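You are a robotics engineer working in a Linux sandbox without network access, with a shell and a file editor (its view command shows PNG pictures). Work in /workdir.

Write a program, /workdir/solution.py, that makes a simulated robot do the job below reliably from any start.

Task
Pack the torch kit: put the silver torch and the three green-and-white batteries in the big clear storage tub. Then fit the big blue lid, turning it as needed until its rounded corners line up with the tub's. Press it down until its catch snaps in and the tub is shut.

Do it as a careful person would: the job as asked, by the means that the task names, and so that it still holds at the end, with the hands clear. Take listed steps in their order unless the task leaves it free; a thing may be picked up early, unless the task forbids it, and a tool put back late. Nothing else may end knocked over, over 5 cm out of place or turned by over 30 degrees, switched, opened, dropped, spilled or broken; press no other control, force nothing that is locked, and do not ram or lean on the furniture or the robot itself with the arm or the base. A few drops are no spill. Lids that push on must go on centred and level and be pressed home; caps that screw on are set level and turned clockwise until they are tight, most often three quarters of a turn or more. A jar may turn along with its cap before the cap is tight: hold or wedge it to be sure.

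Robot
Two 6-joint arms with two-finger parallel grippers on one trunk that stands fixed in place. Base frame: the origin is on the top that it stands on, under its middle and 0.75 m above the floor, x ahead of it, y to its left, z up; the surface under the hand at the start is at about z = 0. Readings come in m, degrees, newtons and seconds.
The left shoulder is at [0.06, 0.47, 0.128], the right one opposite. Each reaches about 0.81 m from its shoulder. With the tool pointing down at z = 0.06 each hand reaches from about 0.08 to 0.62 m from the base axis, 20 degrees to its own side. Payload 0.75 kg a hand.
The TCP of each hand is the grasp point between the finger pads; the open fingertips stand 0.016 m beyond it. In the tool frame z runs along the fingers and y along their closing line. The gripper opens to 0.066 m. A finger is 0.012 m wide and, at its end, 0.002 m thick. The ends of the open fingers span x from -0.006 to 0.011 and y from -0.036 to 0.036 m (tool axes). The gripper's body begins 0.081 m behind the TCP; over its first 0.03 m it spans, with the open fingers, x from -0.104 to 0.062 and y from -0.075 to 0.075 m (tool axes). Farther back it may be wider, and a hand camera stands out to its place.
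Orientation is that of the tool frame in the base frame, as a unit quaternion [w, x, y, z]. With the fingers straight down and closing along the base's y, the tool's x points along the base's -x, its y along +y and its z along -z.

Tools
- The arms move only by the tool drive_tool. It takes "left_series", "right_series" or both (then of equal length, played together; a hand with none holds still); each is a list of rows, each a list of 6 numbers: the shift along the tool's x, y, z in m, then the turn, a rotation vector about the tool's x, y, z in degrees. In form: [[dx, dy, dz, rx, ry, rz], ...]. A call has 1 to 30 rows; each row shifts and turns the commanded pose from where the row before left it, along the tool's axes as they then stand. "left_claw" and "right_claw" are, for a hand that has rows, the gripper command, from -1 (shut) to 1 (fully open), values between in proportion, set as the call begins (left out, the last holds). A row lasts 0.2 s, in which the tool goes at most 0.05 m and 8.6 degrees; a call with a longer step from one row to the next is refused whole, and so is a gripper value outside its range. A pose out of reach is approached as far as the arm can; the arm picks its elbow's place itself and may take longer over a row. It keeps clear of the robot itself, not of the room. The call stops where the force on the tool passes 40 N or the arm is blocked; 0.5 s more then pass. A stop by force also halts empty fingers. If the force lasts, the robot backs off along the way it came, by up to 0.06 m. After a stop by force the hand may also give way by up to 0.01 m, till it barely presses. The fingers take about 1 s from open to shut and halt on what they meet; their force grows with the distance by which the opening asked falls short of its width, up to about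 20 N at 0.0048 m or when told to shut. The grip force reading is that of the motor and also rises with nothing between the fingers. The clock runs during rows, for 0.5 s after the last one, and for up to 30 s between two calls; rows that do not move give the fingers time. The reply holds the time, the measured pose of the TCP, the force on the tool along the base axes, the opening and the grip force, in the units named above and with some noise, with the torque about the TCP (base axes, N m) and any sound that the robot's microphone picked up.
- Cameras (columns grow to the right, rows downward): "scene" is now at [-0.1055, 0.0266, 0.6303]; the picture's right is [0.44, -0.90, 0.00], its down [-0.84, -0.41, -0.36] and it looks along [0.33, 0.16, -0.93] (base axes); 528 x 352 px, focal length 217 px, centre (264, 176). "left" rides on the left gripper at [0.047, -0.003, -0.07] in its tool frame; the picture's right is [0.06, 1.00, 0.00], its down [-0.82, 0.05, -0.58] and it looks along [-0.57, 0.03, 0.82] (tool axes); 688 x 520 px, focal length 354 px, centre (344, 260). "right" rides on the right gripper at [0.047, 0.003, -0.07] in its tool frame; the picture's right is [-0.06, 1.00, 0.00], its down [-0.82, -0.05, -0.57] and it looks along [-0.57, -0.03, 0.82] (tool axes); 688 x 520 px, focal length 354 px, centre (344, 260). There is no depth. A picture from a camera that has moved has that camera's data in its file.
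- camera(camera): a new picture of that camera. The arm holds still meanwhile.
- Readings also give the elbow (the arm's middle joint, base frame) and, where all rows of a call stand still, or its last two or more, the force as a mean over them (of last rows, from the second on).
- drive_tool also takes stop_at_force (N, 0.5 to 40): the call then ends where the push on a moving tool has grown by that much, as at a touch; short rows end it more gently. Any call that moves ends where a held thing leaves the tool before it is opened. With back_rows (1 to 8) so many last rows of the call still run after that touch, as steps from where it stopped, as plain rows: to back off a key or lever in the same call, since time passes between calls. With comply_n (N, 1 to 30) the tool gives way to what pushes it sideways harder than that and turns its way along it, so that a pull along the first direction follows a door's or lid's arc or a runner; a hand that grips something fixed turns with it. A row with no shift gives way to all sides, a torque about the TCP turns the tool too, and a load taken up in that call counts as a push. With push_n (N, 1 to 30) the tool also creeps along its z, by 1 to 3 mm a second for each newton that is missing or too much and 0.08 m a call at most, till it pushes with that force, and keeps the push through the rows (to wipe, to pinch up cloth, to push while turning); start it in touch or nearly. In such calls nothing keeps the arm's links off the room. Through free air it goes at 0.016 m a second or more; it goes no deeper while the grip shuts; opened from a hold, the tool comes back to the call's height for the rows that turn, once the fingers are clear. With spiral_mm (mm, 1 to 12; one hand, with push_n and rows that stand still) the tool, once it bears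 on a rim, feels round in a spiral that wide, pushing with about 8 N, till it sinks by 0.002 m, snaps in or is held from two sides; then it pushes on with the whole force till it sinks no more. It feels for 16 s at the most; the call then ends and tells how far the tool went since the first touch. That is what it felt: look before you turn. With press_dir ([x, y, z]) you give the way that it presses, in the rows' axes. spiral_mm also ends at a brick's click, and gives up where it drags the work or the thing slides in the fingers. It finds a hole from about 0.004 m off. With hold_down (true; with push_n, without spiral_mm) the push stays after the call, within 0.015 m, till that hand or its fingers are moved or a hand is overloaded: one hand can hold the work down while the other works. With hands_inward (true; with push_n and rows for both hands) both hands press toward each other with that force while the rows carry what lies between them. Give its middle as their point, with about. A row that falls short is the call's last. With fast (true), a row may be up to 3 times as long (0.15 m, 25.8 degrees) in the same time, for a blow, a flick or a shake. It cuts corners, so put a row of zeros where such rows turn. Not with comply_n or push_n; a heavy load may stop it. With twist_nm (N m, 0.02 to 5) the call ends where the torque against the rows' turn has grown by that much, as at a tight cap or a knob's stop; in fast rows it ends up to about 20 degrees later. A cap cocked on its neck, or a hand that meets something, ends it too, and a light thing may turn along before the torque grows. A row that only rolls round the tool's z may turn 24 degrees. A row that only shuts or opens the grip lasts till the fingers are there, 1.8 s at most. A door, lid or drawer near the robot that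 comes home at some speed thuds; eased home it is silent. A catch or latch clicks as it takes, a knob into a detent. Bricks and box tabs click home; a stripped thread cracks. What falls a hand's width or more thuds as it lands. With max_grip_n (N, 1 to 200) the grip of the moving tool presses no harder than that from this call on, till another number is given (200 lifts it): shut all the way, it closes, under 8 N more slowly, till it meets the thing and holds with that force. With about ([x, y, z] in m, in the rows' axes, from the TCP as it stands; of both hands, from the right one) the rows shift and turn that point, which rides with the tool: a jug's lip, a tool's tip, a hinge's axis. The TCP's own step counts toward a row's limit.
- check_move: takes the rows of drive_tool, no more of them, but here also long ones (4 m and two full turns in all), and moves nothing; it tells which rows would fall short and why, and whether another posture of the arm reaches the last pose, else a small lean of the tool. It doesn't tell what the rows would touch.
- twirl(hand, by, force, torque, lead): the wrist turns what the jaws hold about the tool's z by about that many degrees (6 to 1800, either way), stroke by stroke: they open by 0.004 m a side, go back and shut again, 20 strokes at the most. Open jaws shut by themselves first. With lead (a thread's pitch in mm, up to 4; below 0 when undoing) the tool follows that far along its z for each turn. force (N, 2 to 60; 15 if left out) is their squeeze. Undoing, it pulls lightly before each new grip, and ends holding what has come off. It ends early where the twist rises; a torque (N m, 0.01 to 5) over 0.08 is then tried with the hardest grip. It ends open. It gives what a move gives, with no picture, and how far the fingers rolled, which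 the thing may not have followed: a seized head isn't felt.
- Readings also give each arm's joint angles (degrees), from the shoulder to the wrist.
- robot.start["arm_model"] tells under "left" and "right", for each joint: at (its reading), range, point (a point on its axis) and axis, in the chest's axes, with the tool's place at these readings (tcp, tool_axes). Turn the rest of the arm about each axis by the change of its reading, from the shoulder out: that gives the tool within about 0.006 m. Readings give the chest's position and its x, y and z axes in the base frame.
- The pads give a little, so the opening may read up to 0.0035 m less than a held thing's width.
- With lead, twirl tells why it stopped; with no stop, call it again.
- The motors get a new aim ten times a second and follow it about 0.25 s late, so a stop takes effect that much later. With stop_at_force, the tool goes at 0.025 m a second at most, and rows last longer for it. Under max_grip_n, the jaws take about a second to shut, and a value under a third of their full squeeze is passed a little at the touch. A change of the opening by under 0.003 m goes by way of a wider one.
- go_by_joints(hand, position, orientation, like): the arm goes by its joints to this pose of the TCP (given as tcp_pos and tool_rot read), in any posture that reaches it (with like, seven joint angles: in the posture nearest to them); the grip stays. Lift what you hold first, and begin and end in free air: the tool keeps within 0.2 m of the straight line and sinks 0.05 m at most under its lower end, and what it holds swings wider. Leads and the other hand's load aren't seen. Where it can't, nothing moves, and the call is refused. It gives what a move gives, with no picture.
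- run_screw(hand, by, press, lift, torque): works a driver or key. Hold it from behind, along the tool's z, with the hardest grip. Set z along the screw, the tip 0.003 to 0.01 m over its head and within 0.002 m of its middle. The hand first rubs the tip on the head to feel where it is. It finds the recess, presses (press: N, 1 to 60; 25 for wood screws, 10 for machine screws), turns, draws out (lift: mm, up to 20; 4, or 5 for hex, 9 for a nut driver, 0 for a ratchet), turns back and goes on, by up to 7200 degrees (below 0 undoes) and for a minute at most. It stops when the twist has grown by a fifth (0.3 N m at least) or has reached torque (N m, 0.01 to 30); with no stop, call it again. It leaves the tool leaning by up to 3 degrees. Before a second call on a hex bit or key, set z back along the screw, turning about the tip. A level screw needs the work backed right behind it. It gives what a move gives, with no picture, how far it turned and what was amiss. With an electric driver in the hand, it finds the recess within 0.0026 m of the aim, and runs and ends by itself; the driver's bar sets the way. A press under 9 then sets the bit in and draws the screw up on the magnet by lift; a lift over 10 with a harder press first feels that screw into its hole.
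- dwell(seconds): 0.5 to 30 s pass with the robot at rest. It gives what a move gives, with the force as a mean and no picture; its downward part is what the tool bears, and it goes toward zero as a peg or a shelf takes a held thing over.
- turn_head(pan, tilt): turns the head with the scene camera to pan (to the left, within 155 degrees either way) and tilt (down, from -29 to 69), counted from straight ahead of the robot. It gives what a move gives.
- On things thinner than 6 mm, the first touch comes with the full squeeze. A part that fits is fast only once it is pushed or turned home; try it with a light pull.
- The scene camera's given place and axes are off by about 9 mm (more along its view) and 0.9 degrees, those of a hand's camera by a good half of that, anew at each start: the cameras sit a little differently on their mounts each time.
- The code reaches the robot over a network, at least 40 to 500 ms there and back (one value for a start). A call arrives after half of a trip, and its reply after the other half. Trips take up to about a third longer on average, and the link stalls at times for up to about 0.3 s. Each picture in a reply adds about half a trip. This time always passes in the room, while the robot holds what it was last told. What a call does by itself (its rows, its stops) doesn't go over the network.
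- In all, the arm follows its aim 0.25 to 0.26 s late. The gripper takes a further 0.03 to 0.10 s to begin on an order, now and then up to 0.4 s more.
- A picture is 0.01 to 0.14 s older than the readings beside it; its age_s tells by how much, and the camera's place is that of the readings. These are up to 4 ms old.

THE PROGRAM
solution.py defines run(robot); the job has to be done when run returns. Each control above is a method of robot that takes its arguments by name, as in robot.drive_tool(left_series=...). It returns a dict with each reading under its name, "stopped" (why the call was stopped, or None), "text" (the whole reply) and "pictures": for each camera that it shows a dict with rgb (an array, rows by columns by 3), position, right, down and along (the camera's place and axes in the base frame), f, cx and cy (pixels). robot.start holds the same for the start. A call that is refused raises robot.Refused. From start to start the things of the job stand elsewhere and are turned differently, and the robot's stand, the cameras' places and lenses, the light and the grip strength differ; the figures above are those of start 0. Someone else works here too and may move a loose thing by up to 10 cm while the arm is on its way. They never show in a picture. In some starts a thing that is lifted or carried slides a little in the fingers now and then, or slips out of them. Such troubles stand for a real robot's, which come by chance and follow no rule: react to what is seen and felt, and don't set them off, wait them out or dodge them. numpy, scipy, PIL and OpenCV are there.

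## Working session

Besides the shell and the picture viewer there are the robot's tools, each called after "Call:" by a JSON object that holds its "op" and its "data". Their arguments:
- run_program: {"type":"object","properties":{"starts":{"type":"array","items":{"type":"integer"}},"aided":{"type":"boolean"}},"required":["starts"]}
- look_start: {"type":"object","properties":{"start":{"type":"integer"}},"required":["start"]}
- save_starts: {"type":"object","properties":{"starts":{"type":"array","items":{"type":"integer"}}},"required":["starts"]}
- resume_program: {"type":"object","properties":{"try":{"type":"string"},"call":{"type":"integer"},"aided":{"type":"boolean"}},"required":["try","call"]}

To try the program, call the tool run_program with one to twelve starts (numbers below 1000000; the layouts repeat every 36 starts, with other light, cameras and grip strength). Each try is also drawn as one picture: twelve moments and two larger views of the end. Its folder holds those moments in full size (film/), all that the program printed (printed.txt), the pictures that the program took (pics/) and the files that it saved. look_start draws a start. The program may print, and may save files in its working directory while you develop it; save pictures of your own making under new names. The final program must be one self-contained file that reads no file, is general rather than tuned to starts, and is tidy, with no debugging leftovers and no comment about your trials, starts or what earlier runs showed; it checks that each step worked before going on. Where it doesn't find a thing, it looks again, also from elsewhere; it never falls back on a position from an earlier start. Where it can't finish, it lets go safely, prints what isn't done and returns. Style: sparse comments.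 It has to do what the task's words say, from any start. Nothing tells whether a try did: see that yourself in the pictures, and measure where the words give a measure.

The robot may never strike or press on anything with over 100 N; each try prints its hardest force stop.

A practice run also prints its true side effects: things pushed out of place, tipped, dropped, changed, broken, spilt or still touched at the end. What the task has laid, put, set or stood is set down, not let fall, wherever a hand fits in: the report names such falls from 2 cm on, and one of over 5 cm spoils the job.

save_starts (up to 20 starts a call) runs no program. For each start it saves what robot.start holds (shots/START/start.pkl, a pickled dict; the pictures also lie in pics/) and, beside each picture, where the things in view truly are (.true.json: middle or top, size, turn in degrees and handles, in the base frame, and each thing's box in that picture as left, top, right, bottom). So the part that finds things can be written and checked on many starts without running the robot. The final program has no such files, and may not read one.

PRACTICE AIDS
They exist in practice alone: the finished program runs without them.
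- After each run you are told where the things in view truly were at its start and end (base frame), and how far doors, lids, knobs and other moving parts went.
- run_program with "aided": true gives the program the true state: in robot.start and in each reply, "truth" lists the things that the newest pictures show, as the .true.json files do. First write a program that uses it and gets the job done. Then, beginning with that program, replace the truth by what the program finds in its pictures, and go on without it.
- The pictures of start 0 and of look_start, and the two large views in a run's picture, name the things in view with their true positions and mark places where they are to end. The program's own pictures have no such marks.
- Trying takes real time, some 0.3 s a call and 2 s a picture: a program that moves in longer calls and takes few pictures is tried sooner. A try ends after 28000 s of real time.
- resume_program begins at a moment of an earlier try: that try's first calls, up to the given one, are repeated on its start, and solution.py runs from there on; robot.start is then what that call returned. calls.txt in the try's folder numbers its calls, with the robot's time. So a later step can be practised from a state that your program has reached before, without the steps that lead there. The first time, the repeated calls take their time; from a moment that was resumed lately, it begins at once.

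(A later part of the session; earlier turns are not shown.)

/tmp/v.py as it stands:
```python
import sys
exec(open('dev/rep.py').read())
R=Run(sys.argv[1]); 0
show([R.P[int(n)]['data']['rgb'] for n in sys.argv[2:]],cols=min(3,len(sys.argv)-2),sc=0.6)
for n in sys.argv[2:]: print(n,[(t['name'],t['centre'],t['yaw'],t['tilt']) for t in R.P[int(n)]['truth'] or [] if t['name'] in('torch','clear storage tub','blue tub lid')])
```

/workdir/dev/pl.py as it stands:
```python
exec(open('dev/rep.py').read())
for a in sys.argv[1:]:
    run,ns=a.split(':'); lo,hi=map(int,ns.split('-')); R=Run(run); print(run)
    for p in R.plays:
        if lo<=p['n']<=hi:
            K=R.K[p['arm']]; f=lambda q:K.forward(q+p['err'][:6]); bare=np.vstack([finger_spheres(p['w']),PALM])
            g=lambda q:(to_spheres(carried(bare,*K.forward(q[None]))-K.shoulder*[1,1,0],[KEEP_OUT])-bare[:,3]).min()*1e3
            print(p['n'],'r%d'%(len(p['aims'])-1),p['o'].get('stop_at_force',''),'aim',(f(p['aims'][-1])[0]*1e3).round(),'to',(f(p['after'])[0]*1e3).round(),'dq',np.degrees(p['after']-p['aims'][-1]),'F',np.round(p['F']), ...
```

View /tmp/a.png

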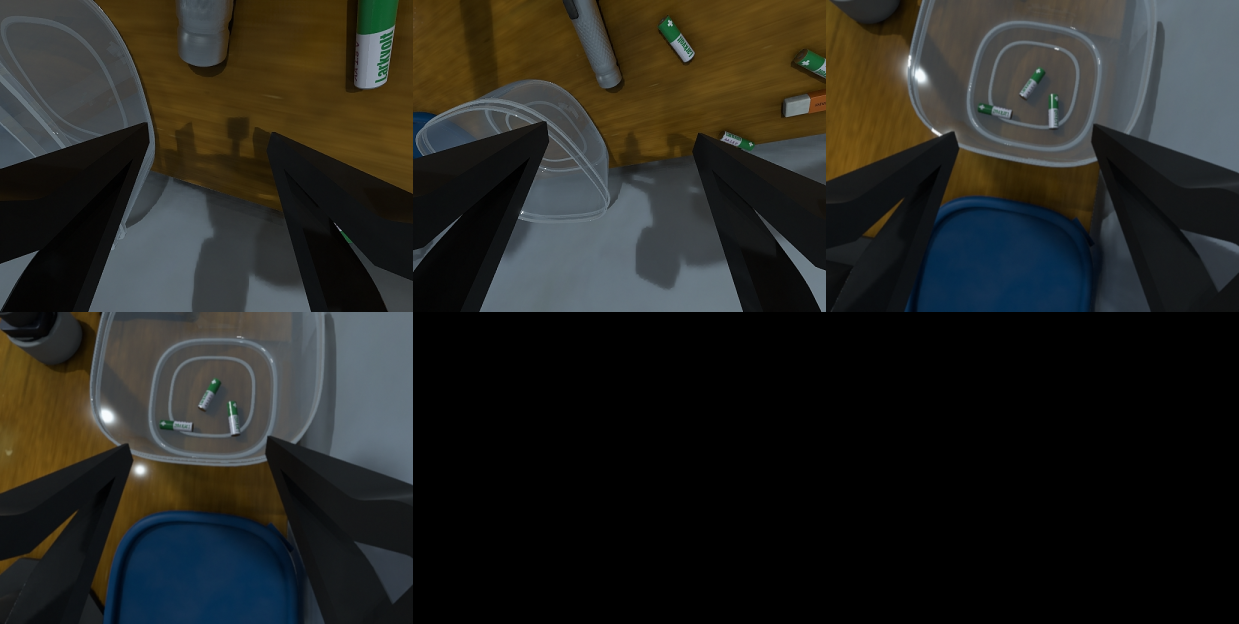

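```bash
cd /workdir && sed -n 1,290p src/b_vision.py
```

```text
# ---------------------------------------------------------------- vision

class Eye:
    """A camera and its errors: six joint offsets of the arm that bears it, then the mount's shift and turn."""

    def __init__(self, name, start, linkage=None):
        self.name, self.linkage = name, linkage
        self.error = np.zeros(12)
        self.spread = np.repeat([rad(2.0), 0.012, rad(1.0)], [6, 3, 3])
        if linkage:
            self.spread = np.repeat([rad(0.7), rad(2.0), 0.004, 0.008, rad(0.5)], [3, 3, 2, 1, 3])
            p, r = tool_pose(start, name)
            position, axes = camera_pose(start["pictures"][name])
            self.mount = r.T @ (position - p), r.T @ axes

    def true_pose(self, position, axes, error):
        if self.linkage:
            r = axes @ self.mount[1].T
            p = position - r @ self.mount[0]
            p, r = self.linkage.forward(self.linkage.inverse(p, r) + error[:6])
            position, axes = p + r @ self.mount[0], r @ self.mount[1]
        return position + axes @ error[6:9], axes @ matrix(error[9:])


def tool_pose(reply, hand):
    w, x, y, z = reply[hand + "_tool_rot"]
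    return np.array(reply[hand + "_tcp_pos"]), Rotation.from_quat([x, y, z, w]).as_matrix()


def camera_pose(data):
    return np.array(data["position"]), matrix(rotvec(np.array([data["right"], data["down"], data["along"]]).T))


def feature(method):
    """A map of how well each pixel fits a material. Only those of the latest pictures are kept."""
    return property(lru_cache(2)(method))


class Picture:
    def __init__(self, eye, data):
        self.eye, self.read = eye, camera_pose(data)
        self.f, self.centre = data["f"], np.array([data["cx"], data["cy"]]) - 0.5
        rgb = cv2.GaussianBlur(np.asarray(data["rgb"], np.float32), (0, 0), 0.7)
        wood = (rgb[..., 2] < 0.5 * rgb[..., 1]) & (rgb[..., 0] > rgb[..., 1])
        if wood.mean() > 0.05:
            red, green, _ = np.median(rgb[wood], axis=0)
            rgb = rgb * np.clip([95 / red, 68 / green, 68 / green], 0.6, 1.6).astype(np.float32)
        self.rgb = rgb + 1
        self.r, self.g, self.b = np.moveaxis(self.rgb, -1, 0)
        self.place()

    def place(self):
        self.position, self.axes = self.eye.true_pose(*self.read, self.eye.error)

    def project(self, points):
        local = (points - self.position) @ self.axes
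        return self.f * local[..., :2] / np.maximum(local[..., 2:], 1e-3) + self.centre

    def covers(self, points):
        pixels = self.project(points)
        return ((pixels > 0) & (pixels < self.rgb.shape[1::-1])).all(-1)

    def sample(self, image, pixels):
        pixels = np.clip(pixels, -9, 9999).astype(np.float32)
        return cv2.remap(image, pixels[..., 0], pixels[..., 1], cv2.INTER_LINEAR)

    def flatten(self, name, xs, ys, z):
        """A feature map seen from above, on the plane at height z; indexed by x, then y."""
        x, y = np.meshgrid(xs, ys, indexing="ij")
        return self.sample(getattr(self, name), self.project(np.stack([x, y, np.full_like(x, z)], -1)))

    @feature
    def wood(self):
        return ramp(self.b / self.g, 0.7, 0.5) * ramp(self.r / self.g, 1.1, 1.25) * (1 - self.orange)

    @feature
    def orange(self):
        return ramp(self.r / (self.g + 3), 1.52, 1.66) * ramp(self.r, 35, 50)

    @feature
    def green(self):
        return ramp((self.g - np.maximum(self.r, self.b)) / (self.g + 15), 0.02, 0.18)

    @feature
    def white(self):
        return ramp(np.minimum(self.r, self.b), 45, 125)

    @feature
    def silver(self):
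        return ramp(self.b / self.r, 0.5, 1.1) * ramp(self.r, 35, 60)

    @feature
    def blue(self):
        return ramp((self.b - self.r) / (self.r + self.g + self.b + 20), 0.2, 0.36) * ramp(self.b / self.g, 1.1, 1.35)

    @feature
    def ridge(self):
        return ramp(self.brighter(2 * round(self.f / 90) + 1), 3, 25)

    @feature
    def gleam(self):
        return ramp(self.brighter(int(self.f / 6)), 5, 50)

    @feature
    def upright_edge(self):
        log = cv2.GaussianBlur(np.log(self.rgb + 8), (0, 0), 2.5)
        down, right = map(norm, np.gradient(np.dstack([log[..., 2] - log[..., 0], 0.5 * log[..., 1]]), axis=(0, 1)))
        return ramp(right - 1.5 * down, 0.001, 0.012)

    def brighter(self, size):
        return cv2.morphologyEx(self.b.copy(), cv2.MORPH_TOPHAT, np.ones((size, size), np.uint8))


def contrast(distance, band, surround=1.0, side=True):
    """Weights that favour the inside of an outline (distance below 0) and disfavour a band around it."""
    inside = ramp(distance, 0.001, -0.001)
    around = (1 - inside) * ramp(distance, band + 0.001, band - 0.001) * side
    return inside / inside.sum() - surround * around / around.sum()


def tub_pattern(u, v):
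    rim, _, floor, inner = (np.abs(girth(u, v) - half) for half, _ in TUB_RINGS)
    return [("ridge", 0.102, contrast(rim - 0.005, 0.012, 0.5)),
            ("ridge", 0.0035, contrast(np.minimum(floor, inner) - 0.004, 0.01, 0.5))]


def lid_pattern(u, v):
    return [("blue", 0.007, contrast(girth(u, v) - LID_RINGS[0][0], 0.025))]


def torch_radius(u):
    return np.interp(u, [0.022, 0.047], [0.0147, 0.022])


def torch_pattern(u, v, name="silver"):
    distance = np.maximum(np.abs(v) - torch_radius(u), np.abs(u) - 0.084)
    return [(name, 0.019, contrast(distance, 0.012, side=side)) for side in (v > 0, v < 0)]


def battery_pattern(u, v):
    def part(middle, half):
        return contrast(np.maximum(np.abs(v) - 0.0072, np.abs(u - middle) - half), 0.005, 0.7)
    return [("green", 0.007, part(0.0135, 0.011)), ("white", 0.007, part(-0.0115, 0.014))]


def rim_points(picture, p, r, reach):
    """Points of the tub's rings, and where the picture shows the bright line of each."""
    model = np.array([ring(*size) for size in TUB_RINGS]) @ r.T + p
    pixels = picture.project(model)
    normals = outward(pixels)
    lines = picture.project(np.array([ring(*size, 500) for size in TUB_RINGS]) @ r.T + p)
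    apart = np.array([cKDTree(np.delete(lines, k, 0).reshape(-1, 2)).query(pixels[k])[0] for k in range(4)])
    model, pixels, normals = (a[apart > picture.f / 65] for a in (model, pixels, normals))
    steps, colours = profiles(picture, pixels, normals, reach)
    light = colours[..., 2]
    middle, before, after = light[:, 12:-12], light[:, :-24], light[:, 24:]
    strength = 2 * middle - light[:, 2:-22] - light[:, 22:-2] - 6 * (steps / reach) ** 2
    seen = (middle - np.maximum(before, after) > 3) & (colours[:, 12:-12, 0] > 0.55 * middle)
    return strongest(model, pixels, normals, steps, strength, seen & (np.minimum(before, after) > 5))


def outline_points(picture, p, r, reach):
    """Points of the lid's silhouette, and where the blue ends in the picture."""
    model = np.array([ring(*size) for size in LID_RINGS]) @ r.T + p
    pixels = picture.project(model)
    normals = outward(pixels)[1]
    outer = (pixels * normals).sum(-1).argmax(0), np.arange(len(normals))
    steps, colours = profiles(picture, pixels[outer], normals, reach)
    blue = (colours[..., 2] - colours[..., 0]) / (colours.sum(-1) + 20)
    edge = (colours[..., 2] - 2.6 * colours[..., 0]) / (colours[..., 2] + 2.6 * colours[..., 0] + 250)
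    seen = (blue[:, :-24] > 0.28) & (blue[:, :-24] - blue[:, 24:] > 0.17) & (colours[:, 24:].sum(-1) > 75)
    return strongest(model[outer], pixels[outer], normals, steps, (edge[:, 9:-15] - edge[:, 15:-9]) * seen, seen)


def outward(pixels):
    along = np.roll(pixels, -1, -2) - np.roll(pixels, 1, -2)
    normals = along[..., ::-1] * [1, -1] / (norm(along)[..., None] + 1e-9)
    return normals * np.sign((normals * (pixels - pixels.mean(-2, keepdims=True))).sum())


def profiles(picture, pixels, normals, reach):
    steps = np.arange(-reach - 3, reach + 3.01, 0.25)
    across = pixels[:, None] + steps[:, None] * normals[:, None]
    along = normals[:, None, ::-1] * [1, -1]
    if not len(pixels):
        return steps[12:-12], np.zeros((0, len(steps), 3))
    colours = np.mean([picture.sample(picture.rgb, across + k * along) for k in (-1.5, 0, 1.5)], 0) - 1
    return steps[12:-12], ndimage.gaussian_filter1d(colours, 1.5, axis=1)


def strongest(model, pixels, normals, steps, strength, seen):
    best = strength.argmax(1)
    keep = seen[np.arange(len(best)), best] & (best > 0) & (best < len(steps) - 1)
    return model[keep], (pixels + steps[best, None] * normals)[keep], normals[keep]


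@dataclass(frozen=True)
class Kind:
    name: str
    pattern: Callable
    half_length: float
    period: float
    step: float
    least_score: float
    edges: Callable = None
    half_width: float = 0.0
    height: float = 0.0
    mark: float = 0.0
    hang: float = 0.035


TUB = Kind("tub", tub_pattern, 0.14, np.pi / 2, 0.004, 0.2, rim_points)
LID = Kind("lid", lid_pattern, 0.15, np.pi / 2, 0.005, 0.5, outline_points)
TORCH = Kind("torch", torch_pattern, 0.084, 2 * np.pi, 0.002, 0.5, half_width=0.0147, height=0.018, hang=0.135)
BATTERY = Kind("battery", battery_pattern, 0.025, 2 * np.pi, 0.001, 0.3, half_width=0.007, height=0.007, mark=0.0135)
SEEN_IN_TUB = {TORCH: replace(TORCH, pattern=partial(torch_pattern, name="gleam"), least_score=0.28),
               BATTERY: replace(BATTERY, least_score=0.4)}


@dataclass(eq=False)
class Thing:
    kind: Kind
    p: np.ndarray
    r: np.ndarray
    score: float = 0.0
    information: np.ndarray = None


def relative(thing, p, r):
    return replace(thing, p=r.T @ (thing.p - p), r=r.T @ thing.r)


def absolute(thing, p, r):
    return replace(thing, p=p + r @ thing.p, r=r @ thing.r)


def lying(thing):
    return Thing(thing.kind, np.array([*thing.p[:2], thing.kind.height]), turn("z", yaw_of(thing.r)), thing.score)


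def search(picture, kind, low, high, coarse=1, lift=0.0, strict=1.0):
    """All places between two corners where a kind of thing seems to lie, the likeliest first."""
    step = kind.step * coarse
    pad = int((1.15 * kind.half_length + 0.012) / step)
    xs, ys = (np.arange(a - pad * step, b + pad * step, step) for a, b in zip(low[:2], high[:2]))
    u, v = np.mgrid[-pad:pad + 1, -pad:pad + 1] * step
    maps = [picture.flatten(name, xs, ys, z + lift) for name, z, _ in kind.pattern(u, v)]
    yaws = np.arange(0, kind.period - 1e-6, rad(6 * coarse))
    scores = np.ones((len(yaws), len(xs), len(ys)), np.float32)
    for score, c, s in zip(scores, np.cos(yaws), np.sin(yaws)):
        for flat, (_, _, weights) in zip(maps, kind.pattern(c * u + s * v, c * v - s * u)):
            score *= np.maximum(cv2.filter2D(flat, -1, weights.astype(np.float32)), 0) ** (1 / len(maps))
    scores = scores[:, pad:-pad, pad:-pad]
    best = scores.max(0)
    peaks = np.argwhere((best == ndimage.maximum_filter(best, 9)) & (best > strict * kind.least_score))
    found = []
    for i, j in sorted(peaks, key=lambda at: -best[tuple(at)])[:12]:
        k = scores[:, i, j].argmax()
        a, b, c = scores[np.arange(k - 1, k + 2) % len(yaws), i, j]
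        yaw = yaws[k] + yaws[1] * (a - c) / (2 * (a - 2 * b + c) - 1e-9)
        found.append(Thing(kind, np.array([xs[i + pad], ys[j + pad], kind.height + lift]), turn("z", yaw), float(b)))
    return distinct(found)


def distinct(things):
    """Drops the weaker of two finds whose middles or marks coincide."""
    kept = []
    for thing in sorted(things, key=lambda thing: -thing.score):
        if all(norm(thing.p - other.p + u * (thing.r - other.r)[:, 0]) > 0.45 * thing.kind.half_length
               for other in kept for u in (0, thing.kind.mark)):
            kept.append(thing)
    return kept


def agreement(picture, thing):
    """How well the part of a thing that is in view matches where it is believed to lie."""
    u, v = np.mgrid[-0.1:0.1:0.001, -0.04:0.04:0.001]
    scores = []
    for name, z, weights in thing.kind.pattern(u, v):
        points = np.stack([u, v, np.full_like(u, z - thing.kind.height)], -1) @ thing.r.T + thing.p
        seen, values = picture.covers(points), picture.sample(getattr(picture, name), picture.project(points))
        inside, around = (np.average(values, weights=seen * np.maximum(w, 0) + 1e-12) for w in (weights, -weights))
        scores.append(inside - around)
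    return min(scores)


def swung(picture, load, p, r):
    """Whether a held torch has swung down in the jaws, by its outline: the sign of its low end along the tool's x."""
```

```bash
cd /workdir && grep -h "stock" runs/0[23]*/log.txt runs/041*/log.txt | grep -o "torch at [^']*" | awk '{print $NF}' | sort | uniq -c | tr '\n' ' '; echo; python dev/pl.py 041_start5:124-131 | cut -c1-200; python dev/pl.py 041_start35:130-145 | cut -c1-200;  python dev/pl.py 041_start35:166-185 | cut -c1-200; python /tmp/v.py 041_start35 133 169 241
```

```text
      3 0.30       2 0.37       1 0.38       1 0.39       1 0.40       2 0.42       6 0.48       2 0.49       1 0.59       2 0.65       5 0.66       7 0.67       2 0.71      15 0.72       1 0.73       2 0.74       2 0.75       2 0.76       5 0.77       1 0.78       4 0.79       1 0.80       3 0.81       4 0.83       1 0.85 
041_start5
126 r14 20 aim [271.  37. 112.] to [271.  34. 114.] dq [-0.1  0.4 -0.8 -0.1  0.1  0.2] F [ 2. -3.  6.] w12.4 ko 281/284 
128 r10 20 aim [273.  36.  67.] to [273.  34.  65.] dq [-0.1  0.8 -0.9 -0.3  0.4  0.5] F [ 1. -4.  7.] w12.4 ko 266/268 
129 r6 20 aim [271.  34.  39.] to [278.  28.  64.] dq [ 0.3 -1.8 -2.   0.6  1.6  0.5] F [-3.  6. -2.] w13.1 ko 259/268 row 6 (left hand): 
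130 r7 26 aim [278.  29.  60.] to [278.  29.  65.] dq [-0.  -0.7  0.3 -0.1 -0.3  0. ] F [-7. 14.  5.] w12.7 ko 271/271 
131 r2  aim [278.  29.  65.] to [278.  29.  65.] dq [ 0.   0.1 -0.1 -0.1  0.1  0.1] F [-3.  6.  2.] w12.7 ko 271/271 
041_start35
131 r5  aim [ 63. 309.  72.] to [ 64. 306.  74.] dq [ 0.1 -0.3 -0.4  0.3  0.1  0.7] F [-0. -3.  6.] w32.1 ko 36/39 
134 r10 20 aim [ 75. 339.  38.] to [ 74. 338.  37.] dq [-0.2  0.8 -0.4 -0.1  0.3 -0.2] F [ 0. -4.  6.] w32.1 ko 12/13 
135 r7 20 aim [ 79. 353.  23.] to [ 75. 343.  32.] dq [-0.7  0.2 -2.8 -0.6  3.5 -0.5] F [-2. -4.  8.] w32.1 ko 5/11 
136 r11 13 aim [ 81. 357.  15.] to [ 77. 350.  20.] dq [-0.7  0.3 -2.  -0.4  2.2  0.3] F [-0. -4.  8.] w32.1 ko 4/8 
137 r2  aim [ 77. 350.  20.] to [ 76. 348.  23.] dq [-0.2 -0.  -0.7 -0.2  1.2 -0.1] F [ 2. 10.  1.] w32.1 ko 8/9 
138 r2  aim [ 80. 354.  26.] to [ 77. 347.  25.] dq [-0.8  2.6 -2.3 -0.5  1.5 -0.4] F [ -3. -12.  -4.] w32.1 ko 2/9 
139 r2  aim [ 80. 354.  26.] to [ 77. 347.  25.] dq [-0.8  2.6 -2.3 -0.4  1.5 -0.4] F [ -2. -11.  -5.] w32.1 ko 2/9 
140 r2  aim [ 80. 354.  26.] to [ 77. 347.  25.] dq [-0.8  2.6 -2.3 -0.4  1.5 -0.4] F [ -1. -10.  -5.] w32.1 ko 2/9 
141 r2  aim [ 80. 354.  26.] to [ 77. 347.  25.] dq [-0.8  2.6 -2.2 -0.4  1.4 -0.4] F [ -2. -10.  -5.] w32.1 ko 2/9 
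143 r4  aim [ 80. 354.  26.] to [ 77. 348.  25.] dq [-0.7  2.6 -2.2 -0.5  1.4 -0.4] F [ 0. -2.  1.] w43.9 ko 1/8 
144 r1  aim [ 80. 354.  26.] to [ 77. 348.  25.] dq [-0.7  2.6 -2.2 -0.5  1.4 -0.4] F [0. 1. 1.] w66.1 ko 0/7 
145 r8  aim [ 60. 305.  77.] to [ 72. 337.  36.] dq [  2.   -1.5  10.7   0.7 -13.8 -22.9] F [ 2. 11.  2.] w66.1 ko 29/8 
041_start35
167 r5  aim [122. 325.  78.] to [124. 323.  81.] dq [ 0.1 -0.3 -0.6  0.1  0.4 -0.4] F [ 0. -3.  6.] w32.0 ko 36/39 
170 r11 20 aim [ 99. 348.  39.] to [101. 347.  40.] dq [ 0.   0.2 -0.6  0.3  0.5 -0.3] F [ 2. -3.  7.] w32.0 ko 11/12 
171 r7 20 aim [ 92. 357.  24.] to [ 95. 353.  30.] dq [ 0.  -0.2 -1.5  0.3  1.9 -1. ] F [ 3. -3.  6.] w32.0 ko 4/7 
172 r8 13 aim [ 90. 361.  16.] to [ 93. 356.  20.] dq [-0.3  0.2 -1.4  0.3  1.4 -0.7] F [ 2. -3.  8.] w32.0 ko 3/7 
173 r2  aim [ 93. 356.  20.] to [ 93. 356.  21.] dq [ 0.2  0.1 -0.3 -0.   0.6  0.2] F [-6.  9.  1.] w32.0 ko 7/7 
174 r2  aim [ 91. 358.  23.] to [ 93. 355.  24.] dq [ 0.   1.5 -1.4  0.2  1.1 -0.4] F [  6. -10.  -5.] w32.0 ko 4/7 
175 r2  aim [ 90. 361.  20.] to [ 92. 356.  24.] dq [-0.6 -0.2 -1.1  0.2  1.  -0.5] F [ 7. -9. -4.] w32.0 ko 2/6 
176 r2  aim [ 90. 361.  20.] to [ 93. 356.  22.] dq [-0.3 -0.2 -0.9  0.2  0.5 -0.4] F [ 2. -4.  1.] w32.0 ko 2/6 
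177 r2  aim [ 91. 361.  20.] to [ 93. 357.  22.] dq [-0.3 -0.2 -0.8  0.1  0.5 -0.3] F [ 2. -4.  0.] w32.0 ko 2/6 
178 r5  aim [ 91. 361.  20.] to [ 93. 357.  22.] dq [-0.3 -0.2 -0.9  0.   0.5 -0.3] F [ 2. -2.  1.] w20.9 ko 3/7 
179 r4 13 aim [ 90. 361.  16.] to [ 92. 357.  20.] dq [-0.4 -1.1 -0.7  0.2  0.9 -0.5] F [ 4. -3.  6.] w20.9 ko 4/7 
180 r2  aim [ 92. 357.  20.] to [ 91. 358.  21.] dq [-0.2 -0.   0.1 -0.1  0.4 -0.3] F [ 0.  2. -8.] w20.9 ko 7/6 
181 r5  aim [ 92. 357.  20.] to [ 91. 357.  22.] dq [-0.2 -0.1  0.  -0.   0.4 -0.3] F [-1.  0. -8.] w12.1 ko 8/7 
182 r9  aim [101. 320.  24.] to [101. 320.  27.] dq [-0.1 -0.5 -0.1  0.2  0.4 -0.2] F [-3. 10.  1.] w12.1 ko 43/43 
183 r4  aim [101. 320.  24.] to [101. 320.  27.] dq [-0.1 -0.4 -0.2  0.1  0.4 -0.1] F [-2.  2. -1.] w26.3 ko 41/41 
184 r11  aim [104. 317.  83.] to [102. 317.  78.] dq [-0.3  2.1 -0.2 -0.1  0.  -0. ] F [ -0.   2. -10.] w26.3 ko 41/40 
185 r1  aim [104. 317.  83.] to [102. 317.  79.] dq [-0.2  2.1 -0.3 -0.2  0.2  0. ] F [ 0. -0. -0.] w66.0 ko 36/35 
133 [('torch', [0.198, 0.012, 0.026], 132.0, 0), ('clear storage tub', [0.205, 0.022, 0.054], -90.0, 0), ('blue tub lid', [0.203, -0.27, 0.007], -90.0, 0)]
169 [('torch', [0.198, 0.012, 0.026], 132.0, 0), ('clear storage tub', [0.205, 0.022, 0.054], -90.0, 0), ('blue tub lid', [0.203, -0.27, 0.007], -90.0, 0)]
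241 [('torch', [0.198, 0.012, 0.026], 132.0, 0), ('clear storage tub', [0.205, 0.022, 0.054], -90.0, 0), ('blue tub lid', [0.203, -0.27, 0.007], -90.0, 0)]
```

View /tmp/a.png

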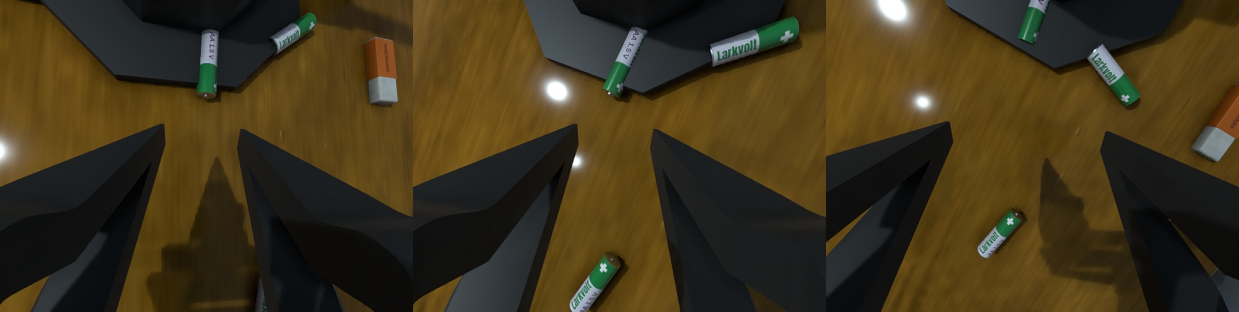

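```bash
cd /workdir && cat dev/lay.py | head -30; python dev/lay.py; cat dev/pl.py; cat dev/dbg.py
```

```text
import json,numpy as np,glob
def things(s):
    T=[]
    for f in glob.glob(f'shots/{s}/pics/*.true.json'):
        for t in json.load(open(f))['things']:
            if 'centre' in t and not any(u['name']==t['name'] and u['centre']==t['centre'] for u in T): T.append(t)
    return T
STARTS=list(range(12))+[48]+list(range(13,36))
if __name__=='__main__':
  for s in STARTS:
    T=things(s)
    g=lambda n:''.join('%3d,%4d,%4d|'%(t['centre'][0]*1e3,t['centre'][1]*1e3,t.get('yaw',999)) for t in T if n in t['name'] and (n!='battery' or t['name']==n) and (n!='lid' or 'tub' in t['name']))
    print('%2d'%(s%36),g('storage'),'L',g('lid'),'T',g('torch'),'B',g('battery'),'E',g('eraser')[:8],'S',g('spray')[:8])
 0 247,  41, -93| L 173,-270, -90| T 141, 281,  89| B  58, 320,-109|225, 232, 167|156, 462, 139| E 223, 400 S 294, 570
 1 191,  70, -90| L 191,-220, -90| T 231, 256, -16| B  47, 389,   8|309, 468, -41|184, 393,  54| E 241, 450 S 
 2 290,  69, -90| L 290,-221, -90| T 250, 295,-103| B 167, 317,-136|370, 333,-126|196, 455,-127|345,-588, -90|396,-598, -89|369,-635, -93| E 340, 449 S 294, 570
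 3 290,-117, -90| L 290,-407, -90| T 239, 113,  95| B 168,  61,-150|295, 214, -78|252, 302,  87| E 340, 263 S 
 4 184,  20, -90| L 184,-270, -90| T 174, 220, -90| B  74, 186,-155|253, 333, -20| -1, 387, 116| E 234, 400 S 294, 570
 5 240,  62, -90| L  T 250, 284,  63| B  96, 374,  59|145, 337, -82|160, 449,  52|295,-588, -90|319,-635, -93|346,-598, -89| E 290, 442 S 244, 570
 6 290, -80, -90| L 290,-370, -90| T 231, 139,  47| B 108, 202, -67|271, 286, 160|170, 259, -30| E 340, 300 S 325, 570
 7 290, 141, -90| L 290,-149, -90| T 317, 338, 178| B 169, 376,-152|296, 456,-167|172, 544,  29| E  S 294, 620
 8 209,  23, -88| L  T 101, 228,  -2| B  41, 334, -16|318, 194, -35|237, 409, 114|295,-638, -90|319,-685, -93|346,-648, -89| E 290, 396 S 242, 518
 9 207,   8, 176| L 188,-270, -90| T 202, 192, -10| B  51, 336, -51|290, 338,-108|172, 355,-168|345,-588, -90|396,-598, -89|369,-635, -93| E 238, 400 S 294, 570
10 290,-116, -90| L 290,-406, -90| T 246,  54, 171| B 293, 260,-135|216, 132,-160|380, 178,  47| E 340, 264 S 
11 223, 107, 180| L 290,-232, -90| T 190, 288, -15| B 140, 388,  37|341, 261,  -6|264, 434, -53| E 340, 438 S 
12 229,  50,   3| L  T 143, 242, -12| B  69, 345, -12|139, 343, -99|232, 360,   6|295,-638, -90|319,-685, -93|346,-648, -89| E 290, 449 S 238, 512
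13 185,  20, -90| L 185,-270, -90| T 173, 197,  13| B  41, 272,  18|153, 427,  67|282, 308,-100| E 235, 400 S 294, 570
14 290, -57, -90| L 290,-347, -90| T 255, 118,   6| B 122, 157, -40|182, 262, 118|216, 337,  59| E 340, 323 S 294, 620
15 256, -30, -90| L 256,-320, -90| T 305, 153, 170| B 180, 214, -66|350, 277, 110|127, 258,-127| E 306, 350 S 294, 520
16 290, -63, -90| L 290,-353, -90| T 280, 137, -90| B 162, 295, 122|379, 180, -62|281, 347, 114| E 340, 317 S 294, 520
17 208,  30,  81| L 290,-264, -90| T 307, 222,  -7| B 186, 279,  40|366, 315, -91|239, 478,  97|345,-638, -90|396,-648, -89|369,-685, -93| E 340, 406 S 294, 520
18 290,  99, -90| L 290,-191, -90| T 249, 258,   2| B 127, 279,  59|221, 326, 126|160, 411, 169| E 340, 479 S 294, 570
19 229, -83,-178| L 290,-371, -90| T 206,  94,-173| B 296, 255, -82|374, 204, -56|133, 203,  23| E 340, 299 S 
20 244, -58, -99| L 290,-377, -90| T 336, 163,-160| B 133, 161,-117|274, 333,-113|267, 390,-176| E 340, 293 S 294, 570
21 290, -56, -90| L 290,-346, -90| T 323, 157,-130| B 111, 188,   7|243, 360, 100|219, 421, -25|345,-588, -90|396,-598, -89|369,-635, -93| E 340, 324 S 294, 570
22 266, -79, -89| L 290,-345, -90| T 184, 116, 159| B 217, 237,  39|378, 272, 173|240, 385,  -7| E 340, 325 S 294, 570
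23 211, -48, -98| L 290,-327, -90| T 250, 205,   2| B 193, 148,   9|371, 278,  -2|276, 310,-152|345,-588, -90|396,-598, -89|369,-635, -93| E 340, 343 S 325, 570
24 290,  32, -90| L 290,-258, -90| T 280, 232, -90| B 263, 441,-115|201, 248, -60|159, 415, 160| E  S 
25 282,  68, -95| L 290,-203, -90| T 312, 293,  -8| B 186, 500, -20|300, 380, 145|147, 410,  29| E  S 
26 230,  20, -90| L 230,-270, -90| T 220, 220, -90| B 156, 185,  93|346, 382,-120|226, 401,-173|345,-588, -90|396,-598, -89|369,-635, -93| E 280, 400 S 294, 570
27 290, -70, -90| L 290,-360, -90| T 312, 150,  70| B 198,  97, -88|266, 355,  45|221, 239, -72| E 340, 310 S 294, 520
28 290, -45, -90| L 290,-335, -90| T 151, 146, 171| B 274, 370,-141|381, 244,  40|312, 425,  21|345,-588, -90|396,-598, -89|369,-635, -93| E 340, 335 S 294, 570
29 302, -59,  91| L 290,-328, -90| T 314, 108,   1| B 216, 236, 118|343, 215, 156|132, 210, 130| E 340, 342 S 
30 266,  62,  88| L 247,-270, -90| T 149, 225,   2| B 210, 445, 176|329, 297, -66|106, 358,  18|345,-588, -90|396,-598, -89|369,-635, -93| E 297, 400 S 294, 570
31 290, -65, -90| L 290,-355, -90| T 280, 135, -90| B 373, 257,  19|347, 155,-156|375, 320,  82| E 340, 315 S 294, 520
32 290,-101, -90| L 290,-391, -90| T 327,  94,-178| B 379, 169, 152|218, 163,  39|169, 310,-139| E 340, 279 S 
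33 290,-139, -90| L 290,-429, -90| T 205,  44,  16| B 123, 229, -84|343, 156, 160|158, 158, 138| E 340, 241 S 
34 290,-163, -90| L 290,-453, -90| T 280,  37, -90| B 148, 127, -88|350, 121,  97|120, 245,  46| E 340, 217 S 294, 520
35 203,  20, -90| L 203,-270, -90| T 279, 219,  23| B 125, 225,  78|154, 421,  37| 81, 384, -94| E 253, 400 S 244, 570
exec(open('dev/rep.py').read())
for a in sys.argv[1:]:
    run,ns=a.split(':'); lo,hi=map(int,ns.split('-')); R=Run(run); print(run)
    for p in R.plays:
        if lo<=p['n']<=hi:
            K=R.K[p['arm']]; f=lambda q:K.forward(q+p['err'][:6]); bare=np.vstack([finger_spheres(p['w']),PALM])
            g=lambda q:(to_spheres(carried(bare,*K.forward(q[None]))-K.shoulder*[1,1,0],[KEEP_OUT])-bare[:,3]).min()*1e3
            print(p['n'],'r%d'%(len(p['aims'])-1),p['o'].get('stop_at_force',''),'aim',(f(p['aims'][-1])[0]*1e3).round(),'to',(f(p['after'])[0]*1e3).round(),'dq',np.degrees(p['after']-p['aims'][-1]),'F',np.round(p['F']),'w%.1f'%(p['w']*1e3),'ko %.0f/%.0f'%(g(p['aims'][-1]),g(p['after'])),(p['stopped'] or '')[11:30])


# ---- diagnostics (development only)
import pickle as _pk, time as _tm, functools as _ft
np.set_printoptions(precision=1, suppress=True, linewidth=220)
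_G={'truth':{},'t0':_tm.time(),'pics':[],'moved':{}}
def _tr(name): return [t for t in _G.get('last',[]) if t['name']==name and (name!='battery' or t['centre'][1]>-0.5)]
_NM={'torch':'torch','battery':'battery','tub':'clear storage tub','lid':'blue tub lid'}
def _err(th):
    c=_tr(_NM[th.kind.name])
    if not c: return 'no truth'
    t=min(c,key=lambda t:norm(np.array(t['centre'][:2])-th.p[:2]))
    dz=t['centre'][2]-{'tub':.054,'lid':.007,'torch':.004,'battery':0}[th.kind.name]
    return '%s at %s err %s yaw %.1f sc %.2f'%(th.kind.name,(th.p*1e3).round(),(th.p-[*t['centre'][:2],dz])*1e3,np.degrees(wrap(yaw_of(th.r)-rad(t['yaw']),min(th.kind.period,np.pi))),th.score)
_print=print
def _say(*a):
    with open('log.txt','a') as _f: _print('[%4d #%d]'%(_G['link'].readings['time_s'],_G.get('n',0)),*a,file=_f)
def print(*a): _say(*a); _print(*a)
@contextmanager
def attempt(otherwise):
    try: yield
    except Trouble as t: print(f"{otherwise}: {t}")
    except (ValueError,IndexError):
        import traceback; print('BUG',traceback.format_exc())
_call=Link.call
def _c(self,control,**kw):
    _G['link']=self; _G['n']=_G.get('n',0)+1
    r=_call(self,control,**kw)
    if r.get('truth'): _G['last']=r['truth']
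    if 'heard' in r['text']: _say([l for l in r['text'].split('\n') if 'heard' in l])
    if r.get('stopped') and ('as much' not in r['stopped'] or _G.get('verbose')): _say('STOP',r['stopped'][:200])
    if control=='camera': _G['pics'].append(dict(n=_G['n'],cam=kw['camera'],data=r['pictures'][kw['camera']],truth=r.get('truth'),errors={e.name:e.error.copy() for e in [_G['job'].head]+[a.eye for a in _G['job'].arms]}))
    return r
Link.call=_c
def _wrap(cls,name,after=None,before=None):
    f=getattr(cls,name)
    def g(self,*a,**k):
        if before: before(self,*a,**k)
        r=f(self,*a,**k)
        if after: after(self,r,*a,**k)
        return r
    setattr(cls,name,g)
def _desc(st): r=st.r; return '%s c%.1f lean %d roll %d'%(st.arm.name+' elbow %d'%np.degrees(st.entry[2]),st.cost,np.degrees(np.arccos(-r[2,2])),np.degrees(np.arcsin(abs(r[2,1]))))
_wrap(Survey,'__init__',lambda s,r,*a:_G.update(job=s))
_wrap(Survey,'get_bearings',lambda s,r:(_say('bearings',_err(s.room.tub),'wall %.3f'%s.room.wall,[(len(c),(c[:,:2].mean(0)*1e3).round()) for c in s.room.clutter],'resid',np.array([norm(t.seen.p-t.landmark.p)*1e3 for t in s.sightings]),[(np.degrees(a.eye.error[:6]),a.eye.error[6:9]*1e3) for a in s.arms]),_ckpt('bearings')))
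_wrap(Survey,'find',lambda s,r,k:_say('find',_err(r)))
_wrap(Survey,'find_kit',lambda s,r:_say('kit',[_err(t) for t in s.loose()]))
_wrap(Survey,'examine',lambda s,r,t,p,*a:_say(' see',p.eye.name[0],_err(t),'el %d'%np.degrees(np.arcsin((p.position-t.p)[2]/norm(p.position-t.p)))),lambda s,t,p,*a:_G.update(z0=p.position[2]))
_wrap(Survey,'check_tub',lambda s,r,*a,**k:r and _say(' tub moved %.1f'%(r*1e3),_err(s.room.tub)))
_wrap(Survey,'take_stock',lambda s,r,*a:_say(' stock hidden',len(r),[_err(t) for t in s.packed()]))
_wrap(Job,'plan_shove',lambda s,r,*a:_say(' shove',r and (_desc(r[0].station),_desc(r[1]),(r[1].p*1e3).round(),(r[1].stroke*1e3).round())))
_wrap(Survey,'locate_lid',lambda s,r:_say('locate',_err(s.room.lid),'tilt %.0f'%np.degrees(np.arccos(s.room.lid.r[2,2])),_tr(_NM['lid'])))
_wrap(Job,'reference',lambda s,r,o:_say(' reference',(r.p-s.room.tub.p)*1e3,np.degrees(rotvec(r.r@s.room.tub.r.T)),r.score))
_wrap(Job,'plan_move',lambda s,r,t,*a:r and _say(' grip',_desc(r[0].station),'w',r[0].width,r[0].opening,'place',_desc(r[1]),r[1].p*1e3))
_wrap(Job,'take',lambda s,r,g:_say(' took w %.4f'%g.station.arm.width,'from-plan',(s.taken.station.p-g.station.p)*1e3,_err(g.station.arm.held)))
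_wrap(Job,'land',lambda s,r,arm,p,R:_say(' laid pos-plan',(arm.pose[0]-p)*1e3,'lean %d'%np.degrees(np.arccos(-arm.pose[1][2,2])),'F',arm.link.readings[arm.name+'_ft_force']))
_wrap(Job,'plan_drag',lambda s,r,*a:_say(' drag?',r and (_desc(r.station),r.opening)))
_wrap(Job,'drag',lambda s,r,b,g:_say(' dragged'))
_wrap(Job,'sight_held',lambda s,r,arm,P:len(P)>1 and _say(' held',_err(arm.held),'tilt %.0f'%np.degrees(np.arccos(arm.held.r[2,2])),'true',[t['tilt'] for t in _tr(_NM['lid'])],'w %.4f'%arm.width))
_sw=swung
def swung(pic,load,p,r):
    s=_sw(pic,load,p,r); _say(' swung',s,'z %.0f'%(p[2]*1e3),[((np.array(t['centre'])-p)@r*1e3,t['tilt']) for t in _tr('torch')]); return s
_wrap(Job,'make_room',lambda s,r,l:_say(' room: wall-tub %.0f'%((s.room.wall-s.room.tub.p[0])*1e3),_err(s.room.tub)))
_wrap(Job,'recover',None,lambda s:_say('recover'))
_wrap(Job,'pack',None,lambda s:_ckpt('pack'))
_wrap(Job,'shut',None,lambda s:_ckpt('shut'))
_wrap(Job,'plan_lid',lambda s,r,c:_say(' pinch',_desc(r[0].station),(r[0].station.p-r[0].thing.p)*1e3,'aside',r[0].station.stroke*1e3,'seat',_desc(r[1]),(r[1].p-s.room.tub.p)*1e3))
_mf=misfit
def misfit(tub,lid,h):
    a,b=_tr(_NM['lid']),_tr(_NM['tub']); g=over(tub,lid,0); tw=np.degrees(rotvec(lid.r@g.r.T)); r=_mf(tub,lid,h)
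    out='seen %s tw %s sc %d/%d'%((lid.p-g.p)*1e3,tw,lid.score,tub.score)
    if a and b: out+=' TRUE %s yaw %.0f tilt %s'%((np.array(a[0]['centre'])-[*b[0]['centre'][:2],0.007])*1e3,wrap(a[0]['yaw']-b[0]['yaw'],90),a[0]['tilt'])
    _say(' misfit',h,np.array(r)*1e3,out); return r
_wrap(Arm,'press',lambda s,r,f:_say(' press',f,s.pose[0]*1e3,s.link.readings[s.name+'_ft_force']))
def _ckpt(tag):
    j=_G['job']; tubs=list(dict.fromkeys(e.landmark for e in j.sightings)); d=lambda t:t and (t.kind.name,t.p,t.r,t.score)
    _G.setdefault('ckpt',[]).append(dict(tag=tag,n=_G['n'],errors={e.name:e.error.copy() for e in [j.head]+[a.eye for a in j.arms]},tub=d(j.room.tub),lid=d(j.room.lid),things=[d(t) for t in j.room.things],clutter=j.room.clutter,wall=j.room.wall,aims=[a.aim for a in j.arms],facing=j.facing,tubs=[d(t) for t in tubs],sightings=[(e.picture.n,d(e.seen),e.seen.information,tubs.index(e.landmark)) for e in j.sightings]))
    _G.setdefault('cal',{}).update({e.picture.n:dict(cam=e.picture.eye.name,data=e.picture.data) for e in j.sightings})
_wrap(Picture,'__init__',lambda s,r,e,d:s.__dict__.update(n=len(_G.setdefault('made',[])),data=d) or _G['made'].append(0))
_ag=agreement
def agreement(p,t):
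    r=_ag(p,t); _say(' agreement %.2f'%r); return r
_G['plays']=[]
_play=Arm.play
def _p(self,aims,opening=None,**o):
    rec=dict(n=_G.get('n',0)+1,arm=self.name,aims=np.array(aims),before=self.read,aim=self.aim,o=o,opening=opening,err=self.eye.error.copy()); _G['plays'].append(rec)
    try: return _play(self,aims,opening,**o)
    finally: rec.update(after=self.read,F=self.link.readings[self.name+'_ft_force'],w=self.width,t=self.link.readings['time_s'],stopped=self.link.readings['stopped'])
Arm.play=_p
_drive=Arm.drive
def _d(self,path,**o):
    try: return _drive(self,path,**o)
    except Trouble as t:
        r=_G['plays'][-1]; _say('drive trouble',t,'aim',np.degrees(r['aims'][-1]),'read',np.degrees(r['after']),'rows',len(r['aims'])-1,'pos',self.pose[0]*1e3); raise
Arm.drive=_d
_rec=Job.recover
def _r(self):
    _G['setbacks']=_G.get('setbacks',0)+1
    if _G['setbacks']>_G.get('most',10): raise SystemExit('too many setbacks')
    return _rec(self)
Job.recover=_r
def _resume(robot,run,n):
    import types,glob
    C=_pk.load(open(glob.glob('/workdir/runs/%s/ckpt.pkl'%run)[0],'rb')); now=robot.start
    job=Job(types.SimpleNamespace(start=C['start'])); job.link.robot=robot; _G['start']=C['start']; _G['n']=n
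    c=[c for c in C['ckpt'] if c['n']<=n][-1]
    if 'time_s' in now: job.link.readings=now
    else: job.link.call('dwell',seconds=0.5)
    _G['link']=job.link
    mk=lambda d:d and Thing({k.name:k for k in (TUB,LID,TORCH,BATTERY)}[d[0]],*d[1:])
    for e in [job.head]+[a.eye for a in job.arms]: e.error=c['errors'][e.name]
    for a,aim in zip(job.arms,c['aims']): a.margin=0.02; a.aim=aim if c['n']==n else a.read
    r=job.room; r.tub,r.lid,r.things,r.clutter,r.wall=mk(c['tub']),mk(c['lid']),[mk(t) for t in c['things']],c['clutter'],c['wall']
    tubs=[mk(t) for t in c.get('tubs',[])]; eyes={e.name:e for e in [job.head]+[a.eye for a in job.arms]}
    for i,seen,info,k in c.get('sightings',[]):
        pic=Picture(eyes[C['cal'][i]['cam']],C['cal'][i]['data']); t=mk(seen); t.information=info; job.sightings.append(Sighting(pic,t,tubs[k]))
    return job
_run=run
def run(robot):
    _G['start']=robot.start
    try: RESUME(robot) if 'RESUME' in globals() else _run(robot)
    except SystemExit as e: print(e)
    finally:
        import resource; _say('end','rss %d MB cpu %d s'%(resource.getrusage(0).ru_maxrss/1024,resource.getrusage(0).ru_utime))
        _pk.dump(dict(pics=_G['pics'],plays=_G['plays'],start=_G['start']),open('dbg.pkl','wb'))
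        _pk.dump(dict(ckpt=_G.get('ckpt'),start=_G['start'],cal=_G.get('cal')),open('ckpt.pkl','wb'))
```

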